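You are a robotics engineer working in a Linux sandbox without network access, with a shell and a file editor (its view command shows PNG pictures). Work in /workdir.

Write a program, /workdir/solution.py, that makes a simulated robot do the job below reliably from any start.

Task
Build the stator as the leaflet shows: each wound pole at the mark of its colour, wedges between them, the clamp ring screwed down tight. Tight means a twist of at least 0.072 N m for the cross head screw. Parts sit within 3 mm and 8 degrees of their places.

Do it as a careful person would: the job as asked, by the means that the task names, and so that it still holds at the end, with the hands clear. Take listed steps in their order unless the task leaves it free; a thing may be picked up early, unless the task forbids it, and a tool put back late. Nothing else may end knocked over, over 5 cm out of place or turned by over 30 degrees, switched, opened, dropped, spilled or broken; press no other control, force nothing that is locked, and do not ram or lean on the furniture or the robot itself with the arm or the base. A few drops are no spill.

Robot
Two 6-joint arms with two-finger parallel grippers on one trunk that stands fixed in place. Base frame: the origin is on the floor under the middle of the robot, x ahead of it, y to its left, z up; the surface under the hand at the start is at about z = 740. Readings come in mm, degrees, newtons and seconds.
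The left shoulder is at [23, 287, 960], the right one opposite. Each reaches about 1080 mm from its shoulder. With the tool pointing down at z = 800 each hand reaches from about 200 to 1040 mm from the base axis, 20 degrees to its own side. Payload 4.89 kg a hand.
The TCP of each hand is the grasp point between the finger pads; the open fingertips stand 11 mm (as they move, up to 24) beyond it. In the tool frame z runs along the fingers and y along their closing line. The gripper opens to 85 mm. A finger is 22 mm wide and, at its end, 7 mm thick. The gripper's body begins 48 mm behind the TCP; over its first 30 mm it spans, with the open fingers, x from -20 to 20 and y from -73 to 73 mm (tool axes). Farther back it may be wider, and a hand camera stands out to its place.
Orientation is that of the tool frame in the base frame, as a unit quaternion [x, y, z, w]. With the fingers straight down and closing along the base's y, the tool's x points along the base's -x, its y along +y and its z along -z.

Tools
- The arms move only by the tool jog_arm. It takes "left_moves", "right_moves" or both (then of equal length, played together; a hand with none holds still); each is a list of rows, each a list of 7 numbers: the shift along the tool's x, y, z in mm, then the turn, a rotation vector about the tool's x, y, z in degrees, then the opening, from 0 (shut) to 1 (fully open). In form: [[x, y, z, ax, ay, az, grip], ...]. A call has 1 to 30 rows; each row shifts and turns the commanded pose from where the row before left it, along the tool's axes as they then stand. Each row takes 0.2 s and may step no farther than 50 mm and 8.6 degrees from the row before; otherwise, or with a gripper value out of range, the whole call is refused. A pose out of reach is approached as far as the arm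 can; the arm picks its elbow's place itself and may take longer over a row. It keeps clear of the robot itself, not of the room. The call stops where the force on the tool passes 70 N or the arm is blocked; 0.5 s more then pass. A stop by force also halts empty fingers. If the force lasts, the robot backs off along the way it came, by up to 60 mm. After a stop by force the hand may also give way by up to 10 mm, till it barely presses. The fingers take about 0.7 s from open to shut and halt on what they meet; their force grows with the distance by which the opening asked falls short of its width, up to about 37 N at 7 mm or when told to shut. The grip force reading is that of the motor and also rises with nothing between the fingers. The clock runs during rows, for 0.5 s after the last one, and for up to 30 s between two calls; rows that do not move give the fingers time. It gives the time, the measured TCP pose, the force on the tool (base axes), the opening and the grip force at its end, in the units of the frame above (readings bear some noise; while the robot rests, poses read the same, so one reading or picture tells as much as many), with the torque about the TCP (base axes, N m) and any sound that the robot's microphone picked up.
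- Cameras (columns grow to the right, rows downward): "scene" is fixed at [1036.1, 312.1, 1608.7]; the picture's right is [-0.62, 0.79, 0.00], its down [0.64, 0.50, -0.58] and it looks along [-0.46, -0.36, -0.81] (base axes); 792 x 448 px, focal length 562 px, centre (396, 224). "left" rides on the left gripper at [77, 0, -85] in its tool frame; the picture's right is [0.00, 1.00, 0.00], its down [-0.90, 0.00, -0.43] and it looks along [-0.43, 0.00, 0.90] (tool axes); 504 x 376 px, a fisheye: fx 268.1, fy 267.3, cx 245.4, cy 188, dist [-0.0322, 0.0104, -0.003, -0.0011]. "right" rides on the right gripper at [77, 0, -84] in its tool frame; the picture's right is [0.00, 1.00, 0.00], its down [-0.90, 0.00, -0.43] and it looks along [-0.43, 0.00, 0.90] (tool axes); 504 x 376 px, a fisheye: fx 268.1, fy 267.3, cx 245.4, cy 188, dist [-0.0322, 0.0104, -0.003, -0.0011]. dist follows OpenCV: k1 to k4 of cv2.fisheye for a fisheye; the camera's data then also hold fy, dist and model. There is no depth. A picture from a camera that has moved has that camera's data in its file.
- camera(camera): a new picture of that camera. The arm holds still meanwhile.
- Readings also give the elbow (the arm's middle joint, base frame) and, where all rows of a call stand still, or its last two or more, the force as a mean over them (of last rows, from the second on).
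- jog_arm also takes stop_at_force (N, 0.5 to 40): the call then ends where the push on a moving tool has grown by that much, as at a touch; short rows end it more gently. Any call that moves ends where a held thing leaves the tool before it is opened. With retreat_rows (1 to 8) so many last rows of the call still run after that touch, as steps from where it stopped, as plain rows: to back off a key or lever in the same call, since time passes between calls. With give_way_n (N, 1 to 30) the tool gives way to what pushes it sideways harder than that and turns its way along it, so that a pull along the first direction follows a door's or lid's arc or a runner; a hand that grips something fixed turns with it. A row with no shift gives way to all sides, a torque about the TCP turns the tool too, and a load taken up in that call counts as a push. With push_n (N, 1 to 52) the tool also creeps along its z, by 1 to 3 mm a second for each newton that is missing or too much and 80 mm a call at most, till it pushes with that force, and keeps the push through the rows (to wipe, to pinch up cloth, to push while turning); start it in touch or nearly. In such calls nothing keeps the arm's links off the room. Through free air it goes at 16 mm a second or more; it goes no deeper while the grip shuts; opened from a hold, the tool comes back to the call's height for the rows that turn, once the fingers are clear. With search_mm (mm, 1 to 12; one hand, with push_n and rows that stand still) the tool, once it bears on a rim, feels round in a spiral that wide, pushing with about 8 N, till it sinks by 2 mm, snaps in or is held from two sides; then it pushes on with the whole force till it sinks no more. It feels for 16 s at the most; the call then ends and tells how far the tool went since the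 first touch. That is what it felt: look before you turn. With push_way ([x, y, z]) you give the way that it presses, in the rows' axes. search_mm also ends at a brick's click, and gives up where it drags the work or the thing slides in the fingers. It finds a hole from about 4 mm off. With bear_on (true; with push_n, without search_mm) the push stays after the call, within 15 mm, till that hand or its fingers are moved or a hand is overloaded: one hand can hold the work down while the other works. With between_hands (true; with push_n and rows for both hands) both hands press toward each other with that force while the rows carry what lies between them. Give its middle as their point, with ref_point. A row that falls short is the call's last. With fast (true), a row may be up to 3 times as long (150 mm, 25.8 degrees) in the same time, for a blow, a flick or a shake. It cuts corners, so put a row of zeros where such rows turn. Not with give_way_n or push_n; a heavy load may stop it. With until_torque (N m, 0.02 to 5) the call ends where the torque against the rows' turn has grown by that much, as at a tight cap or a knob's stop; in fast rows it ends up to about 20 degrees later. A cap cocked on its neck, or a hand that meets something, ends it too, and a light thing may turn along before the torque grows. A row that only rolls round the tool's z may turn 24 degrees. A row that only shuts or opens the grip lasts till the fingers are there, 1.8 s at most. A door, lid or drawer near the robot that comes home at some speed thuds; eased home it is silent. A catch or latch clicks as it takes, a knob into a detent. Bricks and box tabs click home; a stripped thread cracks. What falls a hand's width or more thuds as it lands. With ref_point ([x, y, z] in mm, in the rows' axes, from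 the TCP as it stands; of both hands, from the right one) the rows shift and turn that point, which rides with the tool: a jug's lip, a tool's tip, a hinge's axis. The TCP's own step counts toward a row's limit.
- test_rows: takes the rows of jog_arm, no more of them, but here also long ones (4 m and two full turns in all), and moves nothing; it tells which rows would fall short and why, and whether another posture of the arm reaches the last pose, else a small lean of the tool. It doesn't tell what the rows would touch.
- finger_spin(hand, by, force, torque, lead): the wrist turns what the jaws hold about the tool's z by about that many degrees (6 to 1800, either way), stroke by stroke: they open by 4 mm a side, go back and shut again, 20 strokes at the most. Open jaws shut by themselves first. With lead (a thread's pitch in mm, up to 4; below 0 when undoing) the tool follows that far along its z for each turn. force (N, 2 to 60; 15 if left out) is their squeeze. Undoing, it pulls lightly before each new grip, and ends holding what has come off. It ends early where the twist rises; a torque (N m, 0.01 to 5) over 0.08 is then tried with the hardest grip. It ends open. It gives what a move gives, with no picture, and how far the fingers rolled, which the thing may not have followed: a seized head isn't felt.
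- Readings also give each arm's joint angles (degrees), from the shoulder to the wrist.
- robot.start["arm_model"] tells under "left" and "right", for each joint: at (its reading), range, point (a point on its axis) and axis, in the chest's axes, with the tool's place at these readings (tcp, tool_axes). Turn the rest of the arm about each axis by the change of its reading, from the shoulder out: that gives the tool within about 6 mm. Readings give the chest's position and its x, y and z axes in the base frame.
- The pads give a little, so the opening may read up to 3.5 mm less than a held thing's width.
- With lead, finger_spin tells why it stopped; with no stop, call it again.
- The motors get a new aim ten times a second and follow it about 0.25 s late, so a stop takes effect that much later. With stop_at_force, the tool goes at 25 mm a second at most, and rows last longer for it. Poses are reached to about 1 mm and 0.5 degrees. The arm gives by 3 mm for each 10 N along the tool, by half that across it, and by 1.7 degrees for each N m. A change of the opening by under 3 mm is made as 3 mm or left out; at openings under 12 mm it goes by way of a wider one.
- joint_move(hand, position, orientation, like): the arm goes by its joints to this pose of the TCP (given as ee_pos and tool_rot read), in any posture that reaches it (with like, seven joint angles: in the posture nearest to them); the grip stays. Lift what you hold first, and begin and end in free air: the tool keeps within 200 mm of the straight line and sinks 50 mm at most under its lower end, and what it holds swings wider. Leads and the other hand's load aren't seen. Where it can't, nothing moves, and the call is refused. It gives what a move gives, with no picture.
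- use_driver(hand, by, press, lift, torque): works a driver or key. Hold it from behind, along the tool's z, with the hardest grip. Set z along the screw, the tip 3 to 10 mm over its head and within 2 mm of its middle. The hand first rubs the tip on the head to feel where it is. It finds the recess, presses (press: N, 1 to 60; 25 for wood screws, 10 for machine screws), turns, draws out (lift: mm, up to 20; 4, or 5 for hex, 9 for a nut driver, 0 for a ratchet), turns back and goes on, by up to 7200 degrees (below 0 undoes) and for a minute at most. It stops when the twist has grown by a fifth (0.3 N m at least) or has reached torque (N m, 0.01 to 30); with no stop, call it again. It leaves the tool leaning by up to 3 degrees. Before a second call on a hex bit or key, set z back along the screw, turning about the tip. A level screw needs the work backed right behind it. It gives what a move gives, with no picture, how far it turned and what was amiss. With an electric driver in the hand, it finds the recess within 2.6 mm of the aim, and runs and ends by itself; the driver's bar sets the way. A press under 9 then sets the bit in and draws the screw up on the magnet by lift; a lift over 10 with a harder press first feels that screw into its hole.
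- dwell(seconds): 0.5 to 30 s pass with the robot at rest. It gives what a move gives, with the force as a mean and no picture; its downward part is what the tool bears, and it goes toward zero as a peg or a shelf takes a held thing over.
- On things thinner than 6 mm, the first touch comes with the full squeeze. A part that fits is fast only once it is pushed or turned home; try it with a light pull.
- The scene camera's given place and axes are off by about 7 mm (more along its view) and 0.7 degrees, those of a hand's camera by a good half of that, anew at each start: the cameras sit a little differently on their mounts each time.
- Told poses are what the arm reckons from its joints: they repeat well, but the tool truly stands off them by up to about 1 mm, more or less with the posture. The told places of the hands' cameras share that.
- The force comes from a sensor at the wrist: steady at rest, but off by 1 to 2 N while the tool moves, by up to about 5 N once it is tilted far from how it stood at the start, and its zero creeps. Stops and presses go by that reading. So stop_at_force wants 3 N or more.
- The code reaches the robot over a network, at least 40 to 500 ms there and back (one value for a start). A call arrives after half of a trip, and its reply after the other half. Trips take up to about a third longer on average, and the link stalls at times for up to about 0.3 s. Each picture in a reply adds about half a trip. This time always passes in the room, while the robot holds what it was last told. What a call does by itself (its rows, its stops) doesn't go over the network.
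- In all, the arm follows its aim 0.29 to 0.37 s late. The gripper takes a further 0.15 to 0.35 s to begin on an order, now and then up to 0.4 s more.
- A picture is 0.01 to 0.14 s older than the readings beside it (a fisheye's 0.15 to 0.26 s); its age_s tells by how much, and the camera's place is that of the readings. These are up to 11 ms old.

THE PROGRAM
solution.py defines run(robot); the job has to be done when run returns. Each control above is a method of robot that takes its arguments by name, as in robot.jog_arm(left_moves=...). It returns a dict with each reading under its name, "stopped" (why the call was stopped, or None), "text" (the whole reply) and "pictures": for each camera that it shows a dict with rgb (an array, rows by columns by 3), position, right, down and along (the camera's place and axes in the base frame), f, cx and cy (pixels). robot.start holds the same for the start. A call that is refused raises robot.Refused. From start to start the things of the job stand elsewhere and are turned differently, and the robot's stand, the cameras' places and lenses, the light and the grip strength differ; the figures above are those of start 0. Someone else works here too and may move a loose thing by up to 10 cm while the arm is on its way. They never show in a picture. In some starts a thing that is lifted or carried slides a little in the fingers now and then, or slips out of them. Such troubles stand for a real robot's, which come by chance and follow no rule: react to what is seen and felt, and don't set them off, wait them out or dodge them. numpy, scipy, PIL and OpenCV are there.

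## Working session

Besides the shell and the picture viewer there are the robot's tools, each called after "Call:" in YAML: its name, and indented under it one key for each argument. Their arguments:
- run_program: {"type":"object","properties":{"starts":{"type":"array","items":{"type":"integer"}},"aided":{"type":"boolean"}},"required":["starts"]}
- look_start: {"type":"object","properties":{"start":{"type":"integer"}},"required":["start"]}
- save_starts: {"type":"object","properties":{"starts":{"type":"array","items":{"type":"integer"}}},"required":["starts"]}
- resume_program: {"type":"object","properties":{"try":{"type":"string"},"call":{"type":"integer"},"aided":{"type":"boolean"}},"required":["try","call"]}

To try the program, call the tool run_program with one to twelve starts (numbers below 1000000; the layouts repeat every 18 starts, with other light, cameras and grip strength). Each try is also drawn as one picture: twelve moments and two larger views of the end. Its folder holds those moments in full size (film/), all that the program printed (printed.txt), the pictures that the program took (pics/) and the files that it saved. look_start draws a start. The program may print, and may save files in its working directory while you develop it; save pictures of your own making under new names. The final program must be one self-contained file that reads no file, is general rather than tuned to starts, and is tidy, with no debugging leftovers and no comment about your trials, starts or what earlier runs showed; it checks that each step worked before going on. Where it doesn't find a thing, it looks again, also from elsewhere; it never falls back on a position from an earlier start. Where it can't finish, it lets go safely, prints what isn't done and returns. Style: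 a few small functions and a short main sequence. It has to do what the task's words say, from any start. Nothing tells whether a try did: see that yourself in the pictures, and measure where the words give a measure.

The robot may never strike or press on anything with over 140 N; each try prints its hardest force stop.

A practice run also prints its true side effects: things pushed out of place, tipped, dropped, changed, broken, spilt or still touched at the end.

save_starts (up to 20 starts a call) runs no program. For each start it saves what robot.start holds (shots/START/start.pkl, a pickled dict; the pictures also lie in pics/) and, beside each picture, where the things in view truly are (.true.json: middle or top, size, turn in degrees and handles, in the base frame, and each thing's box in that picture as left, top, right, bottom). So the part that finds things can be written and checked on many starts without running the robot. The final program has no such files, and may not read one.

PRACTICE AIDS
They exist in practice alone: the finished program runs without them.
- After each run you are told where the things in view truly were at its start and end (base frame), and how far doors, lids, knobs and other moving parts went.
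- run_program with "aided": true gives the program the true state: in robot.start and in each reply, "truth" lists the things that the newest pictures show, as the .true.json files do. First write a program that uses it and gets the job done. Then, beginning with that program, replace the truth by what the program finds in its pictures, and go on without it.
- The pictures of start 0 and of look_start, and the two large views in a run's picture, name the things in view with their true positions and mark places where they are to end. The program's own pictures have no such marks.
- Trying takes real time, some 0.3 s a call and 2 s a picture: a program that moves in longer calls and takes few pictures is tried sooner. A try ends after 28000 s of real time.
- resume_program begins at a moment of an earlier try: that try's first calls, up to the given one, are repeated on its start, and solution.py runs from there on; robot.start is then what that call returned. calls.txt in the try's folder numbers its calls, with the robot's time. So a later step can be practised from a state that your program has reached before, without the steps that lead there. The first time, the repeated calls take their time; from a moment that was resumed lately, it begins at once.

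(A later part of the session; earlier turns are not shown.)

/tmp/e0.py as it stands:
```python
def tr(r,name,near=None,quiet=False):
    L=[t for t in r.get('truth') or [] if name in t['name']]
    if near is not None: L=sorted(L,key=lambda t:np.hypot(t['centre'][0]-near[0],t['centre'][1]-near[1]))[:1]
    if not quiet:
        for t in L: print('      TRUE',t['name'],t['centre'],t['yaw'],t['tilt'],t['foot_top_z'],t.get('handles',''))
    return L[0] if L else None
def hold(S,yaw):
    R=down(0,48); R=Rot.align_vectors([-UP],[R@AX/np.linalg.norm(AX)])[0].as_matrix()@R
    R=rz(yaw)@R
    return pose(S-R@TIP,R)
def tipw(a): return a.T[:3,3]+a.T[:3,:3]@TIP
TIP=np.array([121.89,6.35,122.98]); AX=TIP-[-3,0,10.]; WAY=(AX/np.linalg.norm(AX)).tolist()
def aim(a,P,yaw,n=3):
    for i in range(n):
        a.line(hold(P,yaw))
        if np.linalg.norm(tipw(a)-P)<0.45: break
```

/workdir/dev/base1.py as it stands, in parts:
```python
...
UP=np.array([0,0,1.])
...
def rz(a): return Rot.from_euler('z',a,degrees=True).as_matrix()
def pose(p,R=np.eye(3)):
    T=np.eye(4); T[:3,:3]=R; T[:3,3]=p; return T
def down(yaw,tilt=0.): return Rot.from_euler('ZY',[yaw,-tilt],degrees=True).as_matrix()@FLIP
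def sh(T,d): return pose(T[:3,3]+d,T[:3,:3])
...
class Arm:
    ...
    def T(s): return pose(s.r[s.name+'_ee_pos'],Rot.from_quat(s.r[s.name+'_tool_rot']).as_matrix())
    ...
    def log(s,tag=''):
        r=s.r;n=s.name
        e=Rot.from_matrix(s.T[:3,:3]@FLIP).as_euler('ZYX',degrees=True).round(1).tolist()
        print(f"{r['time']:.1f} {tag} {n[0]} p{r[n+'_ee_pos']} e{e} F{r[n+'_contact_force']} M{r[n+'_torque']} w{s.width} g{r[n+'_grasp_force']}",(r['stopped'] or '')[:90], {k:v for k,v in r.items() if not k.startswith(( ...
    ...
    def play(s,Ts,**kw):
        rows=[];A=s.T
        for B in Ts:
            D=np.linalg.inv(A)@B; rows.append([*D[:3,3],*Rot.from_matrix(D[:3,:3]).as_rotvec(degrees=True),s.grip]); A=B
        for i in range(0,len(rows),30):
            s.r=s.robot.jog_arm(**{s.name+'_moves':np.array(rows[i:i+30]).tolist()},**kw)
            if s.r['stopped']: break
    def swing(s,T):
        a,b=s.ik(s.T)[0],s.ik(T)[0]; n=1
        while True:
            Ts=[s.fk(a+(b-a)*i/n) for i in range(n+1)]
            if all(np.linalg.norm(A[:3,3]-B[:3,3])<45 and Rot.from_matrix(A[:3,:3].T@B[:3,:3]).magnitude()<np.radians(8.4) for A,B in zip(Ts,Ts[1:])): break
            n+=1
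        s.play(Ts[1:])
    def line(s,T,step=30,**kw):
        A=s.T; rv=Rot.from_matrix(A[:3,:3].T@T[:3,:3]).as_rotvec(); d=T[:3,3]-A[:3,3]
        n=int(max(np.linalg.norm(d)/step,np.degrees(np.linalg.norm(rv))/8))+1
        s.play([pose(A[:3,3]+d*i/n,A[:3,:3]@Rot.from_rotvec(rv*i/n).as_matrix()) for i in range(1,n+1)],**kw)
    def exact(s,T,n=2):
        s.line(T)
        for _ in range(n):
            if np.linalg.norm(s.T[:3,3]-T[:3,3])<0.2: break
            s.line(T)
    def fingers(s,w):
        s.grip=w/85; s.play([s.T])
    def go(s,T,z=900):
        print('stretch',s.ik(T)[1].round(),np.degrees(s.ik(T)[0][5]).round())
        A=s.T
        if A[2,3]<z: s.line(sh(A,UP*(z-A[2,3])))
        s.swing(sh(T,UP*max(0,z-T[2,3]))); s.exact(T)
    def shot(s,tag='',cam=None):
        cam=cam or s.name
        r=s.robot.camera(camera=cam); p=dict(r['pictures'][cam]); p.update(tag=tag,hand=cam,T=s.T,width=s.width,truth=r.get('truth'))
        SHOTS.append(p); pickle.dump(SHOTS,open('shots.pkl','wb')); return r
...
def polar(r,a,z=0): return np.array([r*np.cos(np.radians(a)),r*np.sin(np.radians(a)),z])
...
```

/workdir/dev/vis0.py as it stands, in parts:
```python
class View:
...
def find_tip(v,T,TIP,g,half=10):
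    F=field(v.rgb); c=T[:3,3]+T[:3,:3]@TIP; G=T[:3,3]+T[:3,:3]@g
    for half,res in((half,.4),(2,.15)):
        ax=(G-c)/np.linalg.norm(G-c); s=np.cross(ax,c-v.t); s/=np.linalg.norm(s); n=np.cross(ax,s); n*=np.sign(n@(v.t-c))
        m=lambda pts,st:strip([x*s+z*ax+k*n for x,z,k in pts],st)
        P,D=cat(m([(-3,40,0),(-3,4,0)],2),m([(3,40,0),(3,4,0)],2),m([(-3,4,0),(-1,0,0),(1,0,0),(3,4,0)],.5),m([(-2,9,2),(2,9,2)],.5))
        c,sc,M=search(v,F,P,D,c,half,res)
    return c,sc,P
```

View /tmp/a.png

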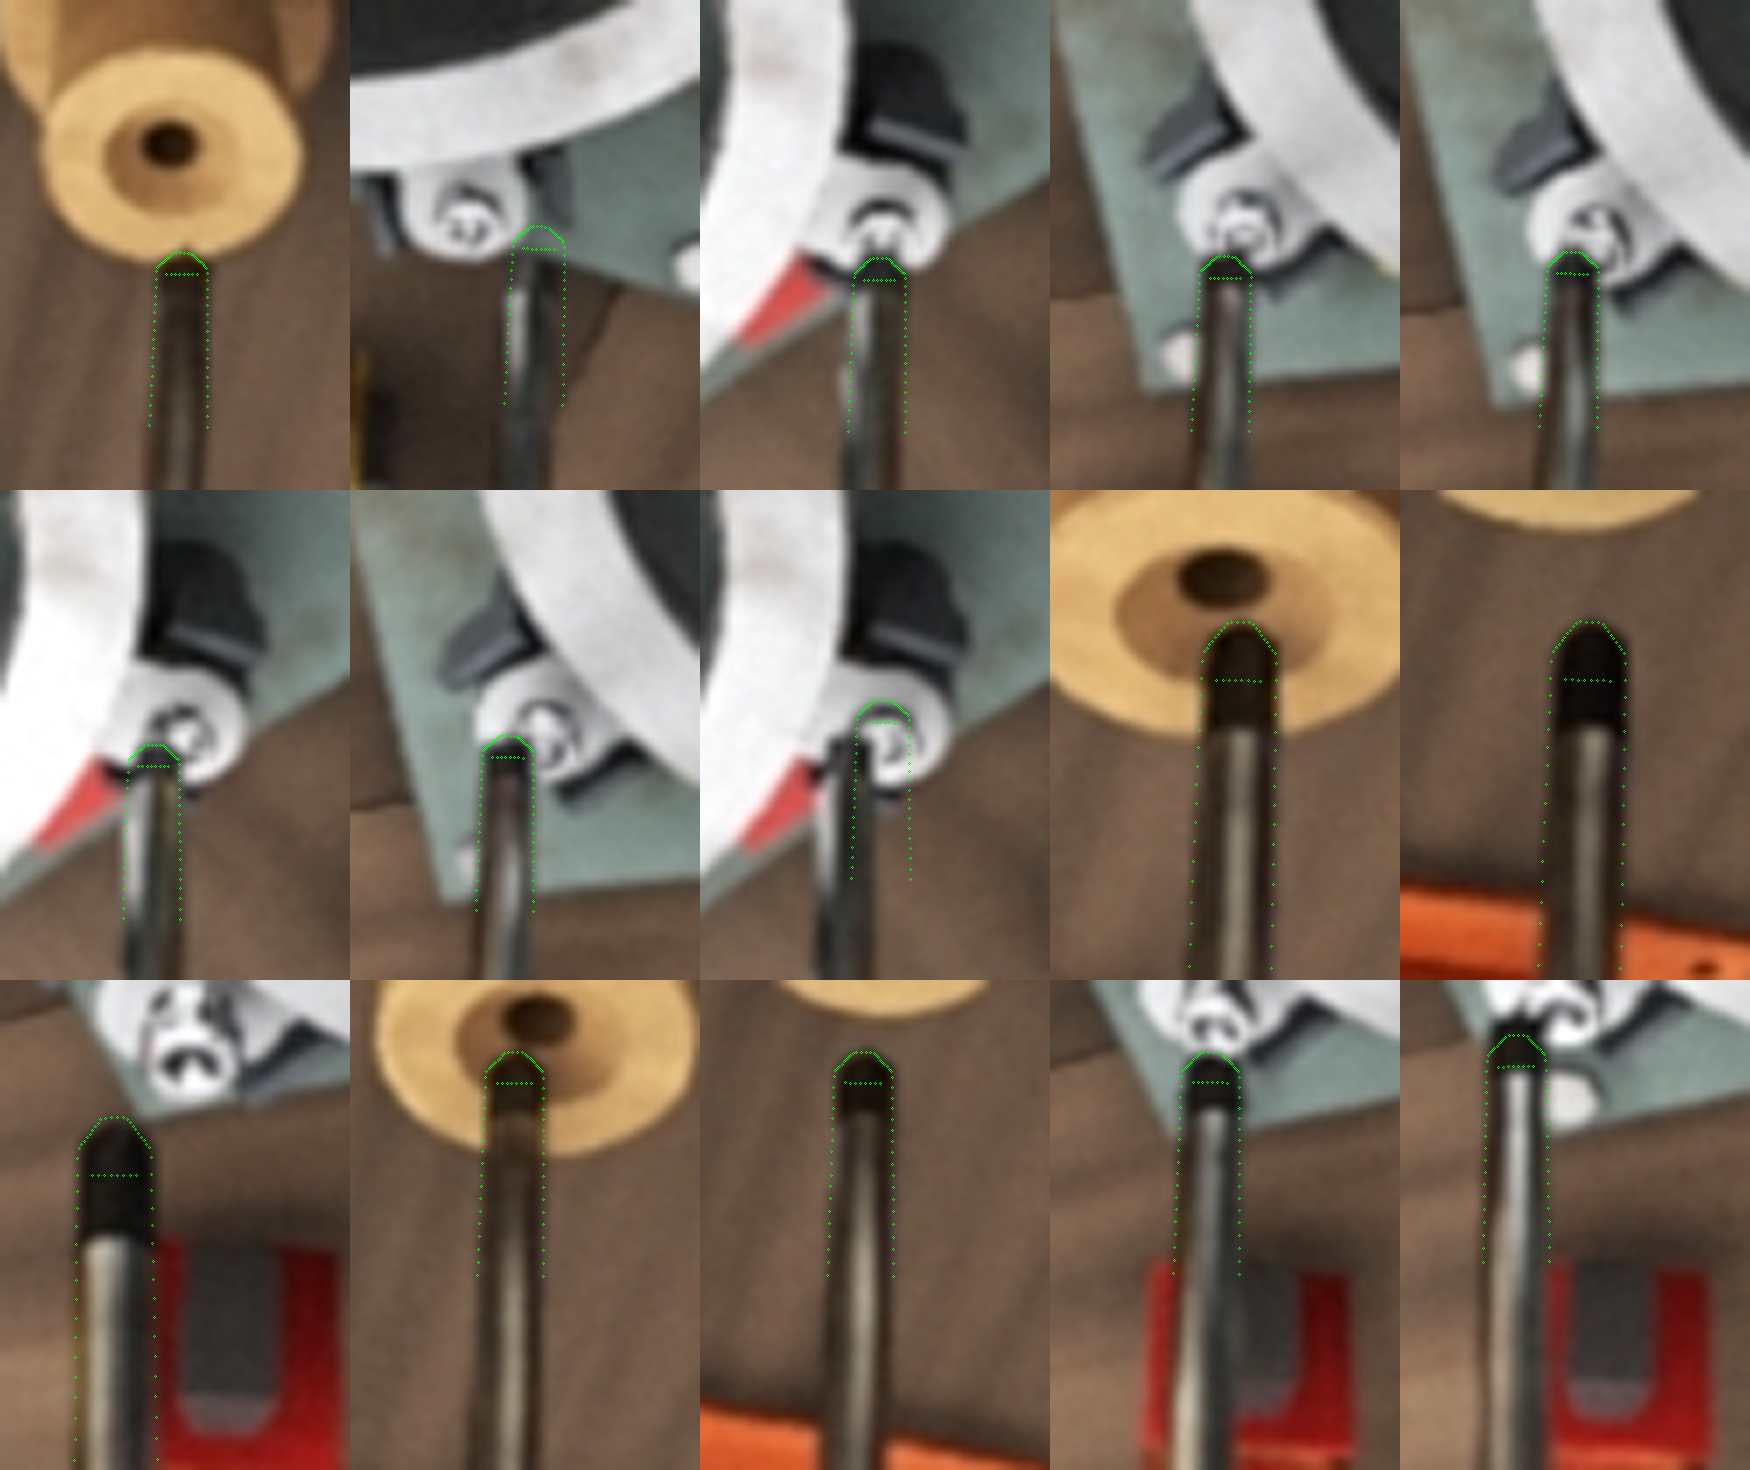

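```bash
cd /workdir; sed -i 's/m(\[(-2,9,2),(2,9,2)\],.5)/m([(-2,15.5,2),(2,15.5,2)],.5)/' dev/vis0.py; cat >> /tmp/e0.py <<'EOF'
TIP=np.array([122.9,3.0,119.9]); GG=np.array([-3,0,10.]); AX=TIP-GG; WAY=(AX/np.linalg.norm(AX)).tolist()
def vis(a):
    r=a.shot('tip'); c,sc,_=find_tip(View(r['pictures'][a.name]),a.T,TIP,GG); return (np.linalg.inv(a.T)@[*c,1])[:3],sc
EOF
cat > /tmp/e.py <<'EOF'
def run(robot):
    global TIP,AX,WAY
    a=Arm(robot,'right'); b=Arm(robot,'left')
    S=H+polar(76,30,801); z=799
    def lg(t): 
        s=tr(a.r,'screw',S,True); r=a.r
        print(f"{r['time']:.1f}",t,'tip',(tipw(a)-S).round(1),'F',r['right_contact_force'],'M',r['right_torque'],'w',a.width,'screw',s and (s['yaw'],s['foot_top_z'][1]),(r['stopped'] or '')[:80])
    a.line(hold(S+UP*20,100)); t,sc=vis(a); off=TIP-t; print('off',off,sc)
    for k in range(16):
        P=np.array([*S[:2],z])
        aim(a,P+UP*4,100); lg('aim')
        a.line(sh(a.T,-UP*7),step=1.01,stop_at_force=3); lg('touch')
        P[2]=tipw(a)[2]
        a.play([hold(P,100-i*8) for i in range(1,21)],push_n=8,push_way=WAY,until_torque=0.4); lg('turned'); z=tipw(a)[2]
        a.line(sh(a.T,UP*12)); lg('lift')
        if z<794.8: break
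        P[2]=z+14; a.play([hold(P,-60+i*8) for i in range(1,21)])
        t,sc=vis(a); print('   vis',(t+off).round(1),round(sc,2))
        TIP=t+off; AX=TIP-GG; WAY=(AX/np.linalg.norm(AX)).tolist()
EOF
cat dev/base1.py dev/vis0.py /tmp/e0.py /tmp/e.py > solution.py
```

```text
(no output)
```

Call:
resume_program:
  try: "runs/014_start1"
  call: 104
  aided: true

```text
start 1: the program ran to its end; ended at 382 s after 96 calls; force stops 0; side effects: st driver is still touched; picture: runs/016_start1/film.png
truly, at the start (base frame, mm): insulating disc middle [818.0, -200.0, 749.0], turned 121.0 degrees; red wound pole middle [754.0, 17.0, 768.0], turned -112.0 degrees; yellow wound pole middle [802.0, -80.0, 768.0], turned -70.0 degrees; blue wound pole middle [950.0, -95.0, 768.0], turned -57.0 degrees; red wound pole middle [862.0, -67.0, 768.0], turned -67.0 degrees; yellow wound pole middle [743.0, 95.0, 768.0], turned -119.0 degrees; blue wound pole middle [920.0, 66.0, 768.0], turned -103.0 degrees; slot wedge middle [500.0, 6.0, 771.0], turned -90.0 degrees; slot wedge middle [450.0, 6.0, 771.0], turned -90.0 degrees; slot wedge middle [400.0, 6.0, 771.0], turned -90.0 degrees; slot wedge middle [500.0, -44.0, 771.0], turned -90.0 degrees; slot wedge middle [450.0, -44.0, 771.0], turned -90.0 degrees; slot wedge middle [400.0, -44.0, 771.0], turned -90.0 degrees; clamp ring middle [453.0, -192.0, 745.0], turned -114.0 degrees; cross head screw middle [506.0, 75.0, 753.0], turned -180.0 degrees; cross head screw middle [470.0, 75.0, 753.0], turned -180.0 degrees
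truly, at the end (base frame, mm): insulating disc middle [818.0, -200.0, 749.0], turned 121.0 degrees; red wound pole middle [754.0, 17.0, 768.0], turned -112.0 degrees; yellow wound pole middle [802.0, -80.0, 768.0], turned -70.0 degrees; blue wound pole middle [950.0, -95.0, 768.0], turned -57.0 degrees; red wound pole middle [862.0, -67.0, 768.0], turned -67.0 degrees; yellow wound pole middle [743.0, 95.0, 768.0], turned -119.0 degrees; blue wound pole middle [920.0, 66.0, 768.0], turned -103.0 degrees; slot wedge middle [500.0, 6.0, 771.0], turned -90.0 degrees; slot wedge middle [450.0, 6.0, 771.0], turned -90.0 degrees; slot wedge middle [400.0, 6.0, 771.0], turned -90.0 degrees; slot wedge middle [500.0, -44.0, 771.0], turned -90.0 degrees; slot wedge middle [450.0, -44.0, 771.0], turned -90.0 degrees; slot wedge middle [400.0, -44.0, 771.0], turned -90.0 degrees; clamp ring middle [667.0, -111.0, 793.0], turned -60.0 degrees; cross head screw middle [726.0, -77.0, 791.0], turned -107.0 degrees; cross head screw middle [594.0, -77.0, 794.0], turned 150.0 degrees
 w 31.5 screw (-64.0, 800.0) 
313.9 turned tip [ 0.2 -0.3 -3.7] F [-3.0, -1.1, 3.8] M [0.4, -0.19, 0.34] w 32.0 screw (-66.0, 800.0) stopped in row 20 (right hand): the torque grew by the amount asked; the command
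314.9 lift tip [ 0.1 -1.4  8.6] F [-3.2, -1.1, 1.1] M [0.29, -0.16, 0.3] w 32.0 screw (-66.0, 800.0) 
   vis [125.4  -3.  115.4] 0.3
323.0 aim tip [-0.2  0.1 -0.3] F [-0.2, -1.0, -2.5] M [-0.16, 0.03, 0.0] w 32.0 screw (-66.0, 800.0) 
324.9 touch tip [ 0.4  0.6 -3.5] F [0.3, -0.3, -1.1] M [0.07, -0.04, 0.02] w 32.0 screw (-66.0, 800.0) stopped in row 7 (right hand): the force on the tool changed by as much as was a
329.9 turned tip [-0.6 -1.2 -3. ] F [-3.5, -1.0, 3.2] M [0.36, -0.1, 0.34] w 32.0 screw (-84.0, 800.0) stopped in row 20 (right hand): the torque grew by the amount asked; the command
330.9 lift tip [-0.8 -1.6  8.2] F [-3.3, -1.0, 1.0] M [0.28, -0.14, 0.28] w 32.0 screw (-84.0, 800.0) 
   vis [126.1  -3.9 114.2] 0.3
339.1 aim tip [-0.7 -0.7  1. ] F [0.2, 0.7, -2.4] M [0.09, -0.01, 0.01] w 32.0 screw (-84.0, 800.0) 
341.0 touch tip [-0.8 -1.1 -2.9] F [0.3, 0.4, -1.2] M [0.1, 0.0, 0.02] w 32.0 screw (-84.0, 800.0) stopped in row 6 (right hand): the force on the tool changed by as much as was a
346.5 turned tip [-0.6 -1.  -2.5] F [-3.5, -0.9, 3.8] M [0.32, -0.17, 0.33] w 32.0 screw (-106.0, 800.0) stopped in row 20 (right hand): the torque grew by the amount asked; the command
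347.5 lift tip [-0.9 -1.1  9.3] F [-3.4, -1.0, 1.3] M [0.31, -0.17, 0.34] w 32.0 screw (-106.0, 800.0) 
   vis [127.5  -4.1 112.1] 0.31
355.6 aim tip [ 0.4 -0.4  1.4] F [0.1, 0.1, -2.4] M [0.16, -0.02, -0.01] w 32.0 screw (-106.0, 800.0) 
357.8 touch tip [ 0.8 -0.9 -2.3] F [0.5, 0.5, -0.9] M [0.1, -0.1, 0.03] w 32.0 screw (-106.0, 800.0) stopped in row 7 (right hand): the force on the tool changed by as much as was a
363.0 turned tip [-3.5 -2.2 -3.8] F [-6.1, -3.2, 9.0] M [0.03, 0.17, 0.41] w 32.0 screw (-107.0, 800.0) 
364.0 lift tip [-0.9  1.5  5.4] F [-3.9, -1.0, 1.4] M [0.32, -0.19, 0.37] w 32.0 screw (-107.0, 800.0) 
   vis [123.4  -3.3 116.8] 0.23
372.1 aim tip [0.6 0.3 0. ] F [0.1, 0.6, -2.0] M [0.06, -0.04, 0.02] w 32.0 screw (-107.0, 800.0) 
374.3 touch tip [ 1.1 -1.7 -6.9] F [0.5, -0.3, -1.7] M [-0.06, -0.11, 0.03] w 32.0 screw (-107.0, 800.0) 
380.7 turned tip [ -0.2   0.6 -22.6] F [-3.5, -1.1, 1.6] M [0.31, -0.18, 0.35] w 32.0 screw (-107.0, 800.0) 
381.7 lift tip [ -0.2   1.6 -10.3] F [-3.3, -0.9, 0.9] M [0.29, -0.19, 0.3] w 32.0 screw (-107.0, 800.0)
```

```bash
cd /workdir; cat runs/016*/printed.txt | cut -c1-170; tail -3 runs/016*/calls.txt
```

```text
off [-2.67492553  1.84336428  3.00321187] 0.4369873554901109
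190.5 aim tip [ 0.1 -0.5  1.7] F [0.0, 0.3, -2.4] M [0.09, -0.02, 0.0] w 32.4 screw (-148.0, 801.0) 
192.3 touch tip [ 0.9  0.2 -1.4] F [0.2, 0.6, -0.9] M [0.17, -0.07, -0.02] w 32.4 screw (-148.0, 801.0) stopped in row 6 (right hand): the force on the tool changed by as
198.1 turned tip [ 1.5 -0.1 -2.6] F [-3.3, -0.8, 2.8] M [0.34, -0.2, 0.33] w 32.0 screw (116.0, 801.0) stopped in row 20 (right hand): the torque grew by the amount asked
199.1 lift tip [ 1.2 -0.1  9. ] F [-3.3, -0.8, 0.9] M [0.27, -0.17, 0.32] w 32.0 screw (116.0, 801.0) 
   vis [123.1   1.  119.7] 0.35
207.2 aim tip [ 0.1 -0.9  1.5] F [0.6, 0.1, -2.6] M [0.15, 0.05, 0.09] w 32.0 screw (116.0, 801.0) 
209.1 touch tip [ 0.6  0.5 -1.7] F [0.1, 0.9, -0.8] M [0.25, -0.06, 0.0] w 32.0 screw (116.0, 801.0) stopped in row 6 (right hand): the force on the tool changed by as mu
214.3 turned tip [ 1.4 -2.2 -2.4] F [-2.9, -0.9, 2.3] M [0.34, -0.28, 0.37] w 31.5 screw (26.0, 801.0) stopped in row 20 (right hand): the torque grew by the amount asked
215.3 lift tip [ 0.7 -2.3  9.5] F [-3.2, -1.0, 1.1] M [0.32, -0.16, 0.32] w 31.5 screw (26.0, 801.0) 
   vis [125.   -0.5 117.5] 0.35
223.4 aim tip [ 0.2 -0.1  2.1] F [0.0, 0.0, -2.0] M [0.09, -0.04, 0.01] w 31.5 screw (26.0, 801.0) 
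225.4 touch tip [ 1.6 -0.1 -1.6] F [0.7, 0.7, -1.0] M [0.14, -0.09, 0.04] w 31.5 screw (26.0, 801.0) stopped in row 7 (right hand): the force on the tool changed by as mu
230.6 turned tip [ 0.4 -1.9 -2.5] F [-4.3, -2.3, 8.3] M [0.09, -0.15, 0.4] w 31.5 screw (-64.0, 801.0) 
231.6 lift tip [-0.1 -1.   5.8] F [-3.5, -1.2, 1.2] M [0.34, -0.19, 0.33] w 31.5 screw (-64.0, 801.0) 
   vis [126.1  -0.7 116. ] 0.4
239.8 aim tip [ 0.7 -0.9  1.2] F [0.1, 0.2, -2.1] M [0.08, -0.03, -0.01] w 31.5 screw (-64.0, 801.0) 
241.6 touch tip [ 0.8 -0.3 -1.2] F [0.4, 0.6, -0.9] M [0.16, -0.06, 0.02] w 31.5 screw (-64.0, 801.0) stopped in row 6 (right hand): the force on the tool changed by as m
247.4 turned tip [ 0.3 -1.5 -1.9] F [-4.0, -2.0, 2.4] M [0.27, -0.12, 0.38] w 31.5 screw (-151.0, 800.0) stopped in row 20 (right hand): the torque grew by the amount ask
248.4 lift tip [ 0.6 -1.9  9.9] F [-3.2, -1.1, 1.1] M [0.33, -0.13, 0.32] w 31.5 screw (-151.0, 800.0) 
   vis [127.3  -1.1 114.4] 0.37
256.5 aim tip [-0.5 -0.2  2.4] F [-0.4, 0.3, -2.3] M [0.11, -0.07, -0.05] w 31.5 screw (-151.0, 800.0) 
258.4 touch tip [ 0.8 -0.4 -1. ] F [0.5, 1.1, -1.2] M [0.07, -0.04, 0.04] w 31.5 screw (-151.0, 800.0) stopped in row 6 (right hand): the force on the tool changed by as 
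264.3 turned tip [ 0.2 -0.7 -1.9] F [-3.3, -1.4, 3.3] M [0.34, -0.16, 0.34] w 31.5 screw (116.0, 800.0) stopped in row 20 (right hand): the torque grew by the amount aske
265.2 lift tip [ 0.3 -1.  10.5] F [-3.5, -1.1, 1.2] M [0.32, -0.18, 0.35] w 31.5 screw (116.0, 800.0) 
   vis [128.   -1.2 113.1] 0.41
273.4 aim tip [1.2 0.5 2.5] F [0.2, 0.4, -2.3] M [0.1, -0.04, 0.02] w 31.5 screw (116.0, 800.0) 
275.2 touch tip [ 0.5 -1.1 -0.7] F [-0.4, -0.1, -1.2] M [0.12, 0.03, -0.01] w 31.5 screw (116.0, 800.0) stopped in row 6 (right hand): the force on the tool changed by as
281.1 turned tip [-0.1  0.1 -1.4] F [-3.5, -1.7, 2.4] M [0.31, -0.2, 0.37] w 31.5 screw (27.0, 800.0) stopped in row 20 (right hand): the torque grew by the amount asked;
282.1 lift tip [-0.2 -0.  10.6] F [-3.5, -0.8, 0.9] M [0.29, -0.19, 0.35] w 31.5 screw (27.0, 800.0) 
   vis [128.1  -1.7 112.5] 0.31
290.2 aim tip [-1.7  0.5  2.8] F [0.4, 0.3, -2.7] M [0.14, 0.02, 0.05] w 31.5 screw (27.0, 800.0) 
291.8 touch tip [-1.7  0.8  1.7] F [0.1, 0.4, -1.1] M [0.18, 0.0, 0.03] w 31.5 screw (27.0, 800.0) stopped in row 5 (right hand): the force on the tool changed by as much
297.7 turned tip [ 0.3 -2.  -0.9] F [-4.0, -1.7, 2.6] M [0.31, -0.19, 0.44] w 31.5 screw (-64.0, 800.0) stopped in row 20 (right hand): the torque grew by the amount aske
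298.7 lift tip [ 0.3 -1.7 11.3] F [-3.5, -1.3, 1.3] M [0.37, -0.16, 0.38] w 31.5 screw (-64.0, 800.0) 
   vis [124.6  -1.7 116.7] 0.3
306.8 aim tip [0.7 0.7 2.1] F [-0.1, -0.1, -2.3] M [0.15, -0.04, -0.01] w 31.5 screw (-64.0, 800.0) 
309.0 touch tip [ 1.4  0.2 -3.9] F [0.4, -0.2, 0.5] M [0.05, -0.03, 0.04] w 31.5 screw (-64.0, 800.0) 
313.9 turned tip [ 0.2 -0.3 -3.7] F [-3.0, -1.1, 3.8] M [0.4, -0.19, 0.34] w 32.0 screw (-66.0, 800.0) stopped in row 20 (right hand): the torque grew by the amount asked
314.9 lift tip [ 0.1 -1.4  8.6] F [-3.2, -1.1, 1.1] M [0.29, -0.16, 0.3] w 32.0 screw (-66.0, 800.0) 
   vis [125.4  -3.  115.4] 0.3
323.0 aim tip [-0.2  0.1 -0.3] F [-0.2, -1.0, -2.5] M [-0.16, 0.03, 0.0] w 32.0 screw (-66.0, 800.0) 
324.9 touch tip [ 0.4  0.6 -3.5] F [0.3, -0.3, -1.1] M [0.07, -0.04, 0.02] w 32.0 screw (-66.0, 800.0) stopped in row 7 (right hand): the force on the tool changed by as 
329.9 turned tip [-0.6 -1.2 -3. ] F [-3.5, -1.0, 3.2] M [0.36, -0.1, 0.34] w 32.0 screw (-84.0, 800.0) stopped in row 20 (right hand): the torque grew by the amount asked
330.9 lift tip [-0.8 -1.6  8.2] F [-3.3, -1.0, 1.0] M [0.28, -0.14, 0.28] w 32.0 screw (-84.0, 800.0) 
   vis [126.1  -3.9 114.2] 0.3
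339.1 aim tip [-0.7 -0.7  1. ] F [0.2, 0.7, -2.4] M [0.09, -0.01, 0.01] w 32.0 screw (-84.0, 800.0) 
341.0 touch tip [-0.8 -1.1 -2.9] F [0.3, 0.4, -1.2] M [0.1, 0.0, 0.02] w 32.0 screw (-84.0, 800.0) stopped in row 6 (right hand): the force on the tool changed by as much
346.5 turned tip [-0.6 -1.  -2.5] F [-3.5, -0.9, 3.8] M [0.32, -0.17, 0.33] w 32.0 screw (-106.0, 800.0) stopped in row 20 (right hand): the torque grew by the amount ask
347.5 lift tip [-0.9 -1.1  9.3] F [-3.4, -1.0, 1.3] M [0.31, -0.17, 0.34] w 32.0 screw (-106.0, 800.0) 
   vis [127.5  -4.1 112.1] 0.31
355.6 aim tip [ 0.4 -0.4  1.4] F [0.1, 0.1, -2.4] M [0.16, -0.02, -0.01] w 32.0 screw (-106.0, 800.0) 
357.8 touch tip [ 0.8 -0.9 -2.3] F [0.5, 0.5, -0.9] M [0.1, -0.1, 0.03] w 32.0 screw (-106.0, 800.0) stopped in row 7 (right hand): the force on the tool changed by as mu
363.0 turned tip [-3.5 -2.2 -3.8] F [-6.1, -3.2, 9.0] M [0.03, 0.17, 0.41] w 32.0 screw (-107.0, 800.0) 
364.0 lift tip [-0.9  1.5  5.4] F [-3.9, -1.0, 1.4] M [0.32, -0.19, 0.37] w 32.0 screw (-107.0, 800.0) 
   vis [123.4  -3.3 116.8] 0.23
372.1 aim tip [0.6 0.3 0. ] F [0.1, 0.6, -2.0] M [0.06, -0.04, 0.02] w 32.0 screw (-107.0, 800.0) 
374.3 touch tip [ 1.1 -1.7 -6.9] F [0.5, -0.3, -1.7] M [-0.06, -0.11, 0.03] w 32.0 screw (-107.0, 800.0) 
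380.7 turned tip [ -0.2   0.6 -22.6] F [-3.5, -1.1, 1.6] M [0.31, -0.18, 0.35] w 32.0 screw (-107.0, 800.0) 
381.7 lift tip [ -0.2   1.6 -10.3] F [-3.3, -0.9, 0.9] M [0.29, -0.19, 0.3] w 32.0 screw (-107.0, 800.0) 
198 374.3 s jog_arm
199 380.7 s jog_arm
200 381.7 s jog_arm
```

```bash
cd /workdir; cat > /tmp/e0.py <<'EOF'
def tr(r,name,near=None,quiet=False):
    L=[t for t in r.get('truth') or [] if name in t['name']]
    if near is not None: L=sorted(L,key=lambda t:np.hypot(t['centre'][0]-near[0],t['centre'][1]-near[1]))[:1]
    return L[0] if L else None
TH=43; GG=np.array([0,0,6.]); LEAN=np.eye(3)
def hold(S,yaw,TIP):
    AX=TIP0-GG
    R=down(0,TH); R=Rot.align_vectors([-UP],[R@AX/np.linalg.norm(AX)])[0].as_matrix()@R
    R=LEAN@rz(yaw)@R
    return pose(S-R@TIP,R)
def tipw(a,TIP): return a.T[:3,3]+a.T[:3,:3]@TIP
def aim(a,P,yaw,TIP,n=4):
    a.line(hold(P,yaw,TIP))
    for i in range(n):
        e=P-tipw(a,TIP)
        if np.linalg.norm(e[:2])<0.6: break
        a.line(sh(a.T,e))
def vis(a,TIP):
    r=a.shot('tip'); c,sc,_=find_tip(View(r['pictures'][a.name]),a.T,TIP,GG); return (np.linalg.inv(a.T)@[*c,1])[:3]+[-2.67,1.84,3.0],sc
S=H+polar(76,30,801)
def lg(a,t,TIP): 
    s=tr(a.r,'screw',S,True); r=a.r
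    print(f"{r['time']:.1f}",t,'tip',(tipw(a,TIP)-S).round(1),'F',r['right_contact_force'],'M',r['right_torque'][2],'w',a.width,'screw',s and (s['yaw'],s['foot_top_z'][1]),(r['stopped'] or '')[15:60])
EOF
cat > /tmp/e.py <<'EOF'
def run(robot):
    global TIP0,LEAN
    a=Arm(robot,'right'); b=Arm(robot,'left')
    a.fingers(60)
    R=down(15,TH); t0=np.array([950.3,-177.3,746.3]); h=np.array([953.3,-180.2,916])
    G=pose(h-R@GG,R)
    a.go(sh(G,-R[:,2]*70),1000); a.exact(G); a.fingers(0); a.log('shut')
    TIP0=(np.linalg.inv(a.T)@[*t0,1])[:3]; print('TIP',TIP0)
    a.line(sh(a.T,UP*88),step=10)
    a.go(hold(S+UP*20,110,TIP0),1010); TIP,sc=vis(a,TIP0); print('vis',TIP,sc); TIP0=TIP; z=799
    WAY=((TIP0-GG)/np.linalg.norm(TIP0-GG)).tolist()
    for k in range(14):
        if k==4: LEAN=Rot.from_rotvec([0,-7,0],degrees=True).as_matrix(); print('LEAN')
        if k==8: LEAN=np.eye(3); print('UPRIGHT')
        P=np.array([*S[:2],z])
        aim(a,P+UP*4,110,TIP); lg(a,'aim',TIP)
        a.line(sh(a.T,-UP*7),step=1.01,stop_at_force=3); lg(a,'touch',TIP)
        P[2]=tipw(a,TIP)[2]
        a.play([hold(P,110-i*8.2,TIP+(TIP0-TIP)*i/24) for i in range(1,25)],push_n=10,push_way=WAY); lg(a,'turned',TIP0); z=tipw(a,TIP0)[2]
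        a.line(sh(a.T,UP*14)); lg(a,'lift',TIP0)
        if z<794.2: break
        P[2]=z+14; a.play([hold(P,110-i*8.2,TIP0) for i in range(23,-1,-1)])
        TIP,sc=vis(a,TIP0); print('   vis',(TIP-TIP0).round(1),round(sc,2))
EOF
cat dev/base1.py dev/vis0.py /tmp/e0.py /tmp/e.py > solution.py
```

```text
(no output)
```

Call:
resume_program:
  try: "runs/009_start1"
  call: 83
  aided: true

```text
start 1: the program ran to its end; ended at 349 s after 89 calls; force stops 0; side effects: st driver is still touched; picture: runs/017_start1/film.png
truly, at the start (base frame, mm): insulating disc middle [818.0, -200.0, 749.0], turned 121.0 degrees; red wound pole middle [754.0, 17.0, 768.0], turned -112.0 degrees; yellow wound pole middle [802.0, -80.0, 768.0], turned -70.0 degrees; blue wound pole middle [950.0, -95.0, 768.0], turned -57.0 degrees; red wound pole middle [862.0, -67.0, 768.0], turned -67.0 degrees; yellow wound pole middle [743.0, 95.0, 768.0], turned -119.0 degrees; blue wound pole middle [920.0, 66.0, 768.0], turned -103.0 degrees; slot wedge middle [500.0, 6.0, 771.0], turned -90.0 degrees; slot wedge middle [450.0, 6.0, 771.0], turned -90.0 degrees; slot wedge middle [400.0, 6.0, 771.0], turned -90.0 degrees; slot wedge middle [500.0, -44.0, 771.0], turned -90.0 degrees; slot wedge middle [450.0, -44.0, 771.0], turned -90.0 degrees; slot wedge middle [400.0, -44.0, 771.0], turned -90.0 degrees; clamp ring middle [453.0, -192.0, 745.0], turned -114.0 degrees; cross head screw middle [506.0, 75.0, 753.0], turned -180.0 degrees; cross head screw middle [470.0, 75.0, 753.0], turned -180.0 degrees
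truly, at the end (base frame, mm): insulating disc middle [818.0, -200.0, 749.0], turned 121.0 degrees; red wound pole middle [754.0, 17.0, 768.0], turned -112.0 degrees; yellow wound pole middle [802.0, -80.0, 768.0], turned -70.0 degrees; blue wound pole middle [950.0, -95.0, 768.0], turned -57.0 degrees; red wound pole middle [862.0, -67.0, 768.0], turned -67.0 degrees; yellow wound pole middle [743.0, 95.0, 768.0], turned -119.0 degrees; blue wound pole middle [920.0, 66.0, 768.0], turned -103.0 degrees; slot wedge middle [500.0, 6.0, 771.0], turned -90.0 degrees; slot wedge middle [450.0, 6.0, 771.0], turned -90.0 degrees; slot wedge middle [400.0, 6.0, 771.0], turned -90.0 degrees; slot wedge middle [500.0, -44.0, 771.0], turned -90.0 degrees; slot wedge middle [450.0, -44.0, 771.0], turned -90.0 degrees; slot wedge middle [400.0, -44.0, 771.0], turned -90.0 degrees; clamp ring middle [668.0, -111.0, 793.0], turned -60.0 degrees; cross head screw middle [726.0, -77.0, 789.0], turned 100.0 degrees; cross head screw middle [594.0, -77.0, 794.0], turned 150.0 degrees
6 -2.9  1.2] 0.4
LEAN
254.2 aim tip [0.5 0.3 0.6] F [0.4, 0.5, -2.2] M 0.06 w 31.5 screw (-90.0, 800.0) 
256.1 touch tip [ 0.7  0.8 -2.3] F [0.8, 0.4, -1.0] M 0.08 w 31.5 screw (-90.0, 800.0) 6 (right hand): the force on the tool changed
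261.7 turned tip [ 2.8 -1.  -2.6] F [-3.4, -0.7, 9.5] M 0.31 w 31.5 screw (94.0, 799.0) 
262.7 lift tip [ 1.1 -2.   6.7] F [-3.0, -1.4, 0.6] M 0.29 w 31.5 screw (94.0, 799.0) 
   vis [ 1.4 -2.8  0.2] 0.37
270.6 aim tip [ 0.2 -0.5  1.7] F [0.3, 0.4, -2.4] M 0.03 w 31.5 screw (94.0, 799.0) 
272.8 touch tip [ 0.5  0.5 -3.3] F [0.2, 1.0, -0.8] M 0.06 w 31.5 screw (94.0, 799.0) 7 (right hand): the force on the tool changed
278.4 turned tip [ 2.1 -2.  -2.9] F [-2.4, -1.5, 9.5] M 0.28 w 31.5 screw (-86.0, 799.0) 
279.4 lift tip [ 0.6 -1.3  6.4] F [-2.7, -1.0, 0.8] M 0.23 w 31.5 screw (-86.0, 799.0) 
   vis [ 2.3 -3.1 -0.4] 0.42
288.5 aim tip [0.5 0.  0.8] F [0.1, 0.8, -2.3] M 0.03 w 31.5 screw (-86.0, 799.0) 
290.6 touch tip [ 1.2 -0.3 -3.2] F [0.6, 0.5, -1.2] M 0.07 w 31.5 screw (-86.0, 799.0) 7 (right hand): the force on the tool changed
296.2 turned tip [ 2.3 -0.4 -3.1] F [-2.7, -1.4, 9.7] M 0.27 w 31.5 screw (94.0, 799.0) 
297.2 lift tip [0.5 0.7 6.6] F [-2.9, -1.2, 0.9] M 0.27 w 31.5 screw (94.0, 799.0) 
   vis [-5.9 -3.7  6.8] 0.37
305.1 aim tip [-0.   0.1  1.4] F [0.4, 0.3, -2.4] M 0.03 w 31.5 screw (94.0, 799.0) 
307.3 touch tip [ 0.2  0.7 -5.1] F [0.3, 0.8, -0.8] M 0.05 w 31.5 screw (94.0, 799.0) 
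312.9 turned tip [ 2.4  0.6 -4.8] F [-2.7, -0.6, 9.4] M 0.29 w 31.5 screw (-86.0, 798.0) 
313.9 lift tip [ 1.4 -0.9  4.7] F [-2.7, -1.0, 0.9] M 0.25 w 31.5 screw (-86.0, 798.0) 
   vis [-1.  -2.9  2.3] 0.37
UPRIGHT
323.8 aim tip [ 0.3  0.4 -1.6] F [0.4, 0.0, -2.8] M 0.04 w 31.5 screw (-86.0, 798.0) 
325.8 touch tip [-0.3  1.1 -5.1] F [0.2, 0.7, -1.5] M 0.02 w 31.5 screw (-86.0, 798.0) 7 (right hand): the force on the tool changed
331.5 turned tip [ 2.4 -0.1 -6.3] F [-2.2, -0.4, 8.3] M 0.74 w 33.6 screw (120.0, 798.0) 
332.5 lift tip [ 0.9 -3.1 -6. ] F [-2.3, -1.3, -27.9] M 0.52 w 34.0 screw (120.0, 798.0) 
   vis [ 2.4 -3.2 -1.7] 0.33
340.4 aim tip [ 0.2 -0.4 -2.1] F [0.4, 0.2, -2.0] M 0.04 w 33.6 screw (120.0, 798.0) 
342.3 touch tip [ 0.3  0.7 -5.5] F [0.2, 0.3, -0.7] M -0.02 w 33.6 screw (120.0, 798.0) 7 (right hand): the force on the tool changed
347.9 turned tip [ 2.9 -0.5 -9.2] F [-0.6, -3.2, 9.2] M 1.03 w 30.8 screw (101.0, 798.0) 
349.0 lift tip [ 1.6 -5.7 -6.8] F [-1.2, -4.2, -13.4] M 0.51 w 29.7 screw (100.0, 798.0)
```

```bash
cd /workdir; cat runs/017*/printed.txt | cut -c1-130 | head -50; tail -3 runs/017*/calls.txt
```

```text
stretch 633.0 8.0
174.6 shut r p[948.7, -181.3, 920.8] e[14.7, -43.0, 0.4] F[-1.8, 0.7, 0.6] M[0.04, -0.11, -0.1] w32.9 g22.7  
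TIP [117.08198997   2.54924555 129.43770305]
stretch 677.0 112.0
vis [117.44257441   3.52198819 129.53108602] 0.4088751136906279
189.0 aim tip [0.4 0.3 2.2] F [0.2, 0.3, -2.8] M 0.03 w 32.4 screw (-148.0, 801.0) 
191.2 touch tip [ 0.8  0.1 -1.4] F [0.2, 0.1, -0.7] M 0.03 w 32.4 screw (-148.0, 801.0) 7 (right hand): the force on the tool chan
196.8 turned tip [ 1.4  0.2 -2.8] F [-1.6, -0.2, 9.3] M 0.25 w 32.0 screw (89.0, 801.0) 
197.8 lift tip [-0.7 -0.5  6.9] F [-2.9, -1.1, 0.9] M 0.25 w 32.0 screw (89.0, 801.0) 
   vis [-0.3 -2.1  0.8] 0.35
205.7 aim tip [ 0.  -0.1  1.1] F [0.3, 0.1, -2.7] M 0.05 w 32.0 screw (89.0, 801.0) 
207.6 touch tip [ 0.3  0.7 -1.9] F [0.6, 0.5, -1.1] M 0.08 w 32.0 screw (89.0, 801.0) 6 (right hand): the force on the tool change
213.3 turned tip [ 1.7 -0.2 -2.8] F [-1.9, -0.7, 9.3] M 0.26 w 32.0 screw (-91.0, 800.0) 
214.3 lift tip [-0.1 -1.1  7.1] F [-2.7, -0.8, 0.9] M 0.22 w 32.0 screw (-91.0, 801.0) 
   vis [-0.  -3.   0.6] 0.36
222.2 aim tip [-0.4  0.4  1.2] F [0.3, 0.6, -2.1] M 0.05 w 31.5 screw (-91.0, 801.0) 
224.1 touch tip [ 0.8  1.  -2. ] F [0.5, 0.8, -1.7] M 0.04 w 31.5 screw (-91.0, 801.0) 7 (right hand): the force on the tool chang
229.8 turned tip [ 2.  -0.2 -3. ] F [-1.8, -0.7, 9.6] M 0.27 w 31.5 screw (91.0, 800.0) 
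230.8 lift tip [-0.8 -1.1  6.7] F [-2.7, -1.3, 1.0] M 0.23 w 31.5 screw (91.0, 800.0) 
   vis [ 1.  -2.6 -0.3] 0.35
237.8 aim tip [-0.4 -0.2  1.3] F [0.7, 0.2, -2.4] M 0.06 w 31.5 screw (91.0, 800.0) 
239.7 touch tip [ 0.4 -0.3 -2.4] F [0.5, 0.8, -0.7] M 0.07 w 31.5 screw (91.0, 800.0) 6 (right hand): the force on the tool change
245.3 turned tip [ 2.2  0.9 -3. ] F [-2.5, -1.1, 9.6] M 0.28 w 31.5 screw (-90.0, 800.0) 
246.3 lift tip [0.2 0.2 6.6] F [-2.8, -0.9, 0.9] M 0.25 w 31.5 screw (-90.0, 800.0) 
   vis [-0.6 -2.9  1.2] 0.4
LEAN
254.2 aim tip [0.5 0.3 0.6] F [0.4, 0.5, -2.2] M 0.06 w 31.5 screw (-90.0, 800.0) 
256.1 touch tip [ 0.7  0.8 -2.3] F [0.8, 0.4, -1.0] M 0.08 w 31.5 screw (-90.0, 800.0) 6 (right hand): the force on the tool chang
261.7 turned tip [ 2.8 -1.  -2.6] F [-3.4, -0.7, 9.5] M 0.31 w 31.5 screw (94.0, 799.0) 
262.7 lift tip [ 1.1 -2.   6.7] F [-3.0, -1.4, 0.6] M 0.29 w 31.5 screw (94.0, 799.0) 
   vis [ 1.4 -2.8  0.2] 0.37
270.6 aim tip [ 0.2 -0.5  1.7] F [0.3, 0.4, -2.4] M 0.03 w 31.5 screw (94.0, 799.0) 
272.8 touch tip [ 0.5  0.5 -3.3] F [0.2, 1.0, -0.8] M 0.06 w 31.5 screw (94.0, 799.0) 7 (right hand): the force on the tool change
278.4 turned tip [ 2.1 -2.  -2.9] F [-2.4, -1.5, 9.5] M 0.28 w 31.5 screw (-86.0, 799.0) 
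279.4 lift tip [ 0.6 -1.3  6.4] F [-2.7, -1.0, 0.8] M 0.23 w 31.5 screw (-86.0, 799.0) 
   vis [ 2.3 -3.1 -0.4] 0.42
288.5 aim tip [0.5 0.  0.8] F [0.1, 0.8, -2.3] M 0.03 w 31.5 screw (-86.0, 799.0) 
290.6 touch tip [ 1.2 -0.3 -3.2] F [0.6, 0.5, -1.2] M 0.07 w 31.5 screw (-86.0, 799.0) 7 (right hand): the force on the tool chang
296.2 turned tip [ 2.3 -0.4 -3.1] F [-2.7, -1.4, 9.7] M 0.27 w 31.5 screw (94.0, 799.0) 
297.2 lift tip [0.5 0.7 6.6] F [-2.9, -1.2, 0.9] M 0.27 w 31.5 screw (94.0, 799.0) 
   vis [-5.9 -3.7  6.8] 0.37
305.1 aim tip [-0.   0.1  1.4] F [0.4, 0.3, -2.4] M 0.03 w 31.5 screw (94.0, 799.0) 
307.3 touch tip [ 0.2  0.7 -5.1] F [0.3, 0.8, -0.8] M 0.05 w 31.5 screw (94.0, 799.0) 
312.9 turned tip [ 2.4  0.6 -4.8] F [-2.7, -0.6, 9.4] M 0.29 w 31.5 screw (-86.0, 798.0) 
313.9 lift tip [ 1.4 -0.9  4.7] F [-2.7, -1.0, 0.9] M 0.25 w 31.5 screw (-86.0, 798.0) 
   vis [-1.  -2.9  2.3] 0.37
UPRIGHT
323.8 aim tip [ 0.3  0.4 -1.6] F [0.4, 0.0, -2.8] M 0.04 w 31.5 screw (-86.0, 798.0) 
325.8 touch tip [-0.3  1.1 -5.1] F [0.2, 0.7, -1.5] M 0.02 w 31.5 screw (-86.0, 798.0) 7 (right hand): the force on the tool chang
331.5 turned tip [ 2.4 -0.1 -6.3] F [-2.2, -0.4, 8.3] M 0.74 w 33.6 screw (120.0, 798.0) 
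170 342.3 s jog_arm
171 347.9 s jog_arm
172 349.0 s jog_arm
```

```bash
cd /workdir; python - <<'EOF'
import json,glob,numpy as np,pickle
for i in range(18):
    T={}
    for f in glob.glob(f'shots/{i}/pics/*.true.json'):
        d=json.load(open(f)); d=d if isinstance(d,list) else d.get('things',d)
        for t in d:
            c=t.get('centre') or t.get('middle')
            T[(t['name'],tuple(c))]=t
    out=[]
    for (n,c),t in sorted(T.items()):
        if any(k in n for k in('pole','disc','ring','screwdriver')):
            dl=np.hypot(c[0]-60,c[1]-420);dr=np.hypot(c[0]-60,c[1]+420)
            out.append(f"{n.split()[0][:3]}{int(c[0])},{int(c[1])},{int(c[2])}:{min(dl,dr):.0f}{'L' if dl<dr else 'R'}")
    print(i,' '.join(out))
print(set(n for n,c in T))
s=pickle.load(open('shots/0/start.pkl','rb')); print(s['arm_model']['right'])
EOF
```

```text
0 blu889,43,768:911L blu929,-60,768:941R cla405,-217,745:400R ins830,-200,749:801R red718,76,768:742L red822,-53,768:846R yel823,29,768:857L yel873,-108,768:871R
1 blu920,66,768:930L blu950,-95,768:947R cla453,-192,745:454R ins818,-200,749:789R red754,17,768:803L red862,-67,768:876R yel743,95,768:756L yel802,-80,768:816R
2 blu706,145,768:702L blu816,243,768:776L cla950,-318,745:896R ins995,73,749:997L red735,-21,768:784R red838,116,768:835L yel680,73,768:710L yel783,95,768:793L
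3 blu836,95,768:841L blu942,-69,768:949R cla432,-197,745:434R ins812,-221,749:778R red743,104,768:753L red817,-105,768:820R yel817,9,768:861L yel889,-87,768:893R
4 blu859,271,768:813L blu868,216,768:833L cla940,-284,745:890R ins962,82,749:963L red652,-63,768:691R red740,-6,768:796R yel762,113,768:766L yel833,98,768:837L
5 blu981,22,768:1003L blu1020,-71,768:1021R cla501,-207,745:490R ins881,-196,749:851R red790,53,768:817L red840,-71,768:855R yel905,65,768:917L yel918,-78,768:924R
6 blu738,219,768:707L blu824,250,768:783L cla942,-299,745:890R ins926,73,749:933L red703,-10,768:763R red792,59,768:816L yel733,68,768:759L yel802,149,768:790L
7 blu991,-68,768:995R blu992,-9,768:1019R cla428,-200,745:429R ins698,54,749:736L red815,-69,768:833R red816,12,768:859L yel875,51,768:895L yel885,-75,768:894R
8 blu660,103,768:679L blu867,252,768:824L cla919,-361,745:861R ins920,74,749:927L red727,-56,768:760R red811,83,768:823L yel765,150,768:755L yel828,157,768:812L
9 blu815,110,768:816L blu843,256,768:800L cla940,-287,745:890R ins941,81,749:944L red710,2,768:773L red846,42,768:872L yel692,62,768:726L yel697,119,768:705L
10 blu839,47,768:864L blu988,36,768:1004L cla460,-191,745:461R ins822,-206,749:791R red695,35,768:743L red791,-20,768:833R yel861,-85,768:868R yel892,24,768:921L
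11 blu711,179,768:694L blu841,343,768:785L cla939,-198,745:907R cro927,294,848:876L ins986,197,749:952L red671,86,768:696L red839,154,768:823L yel782,230,768:747L yel855,221,768:820L
12 blu816,-77,768:830R blu964,-121,768:952R cla436,-205,745:433R ins852,-177,749:828R red706,62,768:739L red758,17,768:806L yel866,15,768:902L yel871,-57,768:889R
13 blu861,-7,768:901R blu942,-73,768:948R cla456,-197,745:454R ins837,-196,749:809R red693,98,768:710L red701,44,768:743L yel810,-72,768:827R yel885,-78,768:893R
14 blu995,29,768:1013L blu1051,-140,768:1030R cla502,-243,745:476R ins905,-214,749:870R red741,56,768:772L red792,-36,768:827R yel854,13,768:892L yel861,-77,768:871R
15 blu949,-128,768:936R blu994,-58,768:1002R cla452,-231,745:435R ins833,-225,749:797R red806,-33,768:840R red817,-115,768:816R yel844,37,768:873L yel873,-123,768:866R
16 blu949,-69,768:956R blu979,20,768:1002L cla418,-259,745:393R ins841,-176,749:818R red730,17,768:782L red815,-89,768:824R yel859,91,768:864L yel892,-85,768:897R
17 blu936,-90,768:936R blu957,3,768:989L cla423,-192,745:429R ins857,-221,749:821R red705,27,768:755L red813,-1,768:862R yel812,-111,768:813R yel902,41,768:923L
{'red wound pole', 'clamp ring', 'blue wound pole', 'insulating disc', 'cross head screw', 'yellow wound pole', 'slot wedge'}
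{'at': [-8.66, 14.43, 0.0, 83.77, 98.24, 90.12, -8.68], 'range': [[-170.0, 170.0], [-95.0, 112.0], [0.0, 0.0], [2.0, 164.0], [-66.0, 273.0], [-170.0, 170.0], [-175.0, 175.0]], 'point': [[60.0, -420.0, 0.0], [80.8, -283.6, 0.0], [80.8, -283.6, 0.0], [165.8, -429.0, 411.6], [549.3, -487.5, 355.6], [568.5, -361.9, 355.6], [667.3, -377.2, 255.7]], 'axis': [[0.0, 0.0, 1.0], [0.1506, 0.9886, 0.0], [0.0, 0.0, 0.0], [0.1506, 0.9886, 0.0], [-0.1506, -0.9886, 0.0], [-0.9886, 0.1506, -0.0005], [0.0002, -0.0022, -1.0]], 'slides': [False, False, False, False, False, False, False], 'tcp': [667.4, -377.5, 113.7], 'tool_axes': [[-1.0, -0.0003, -0.0002], [-0.0003, 1.0, -0.0022], [0.0002, -0.0022, -1.0]]}
```

```bash
cd /workdir; cat > /tmp/e.py <<'EOF'
def run(robot):
    for name in ('left','right'):
        a=Arm(robot,name); a.grip=0
        for x,tilt in ((850,15),(700,0),(480,0)):
            a.swing(pose((x,-170*a.side,1080),down(0,tilt))); a.shot('survey')
        a.swing(pose((350,-400*a.side,1150),down(0,0)))
EOF
cat dev/base1.py /tmp/e.py > solution.py
```

```text
(no output)
```

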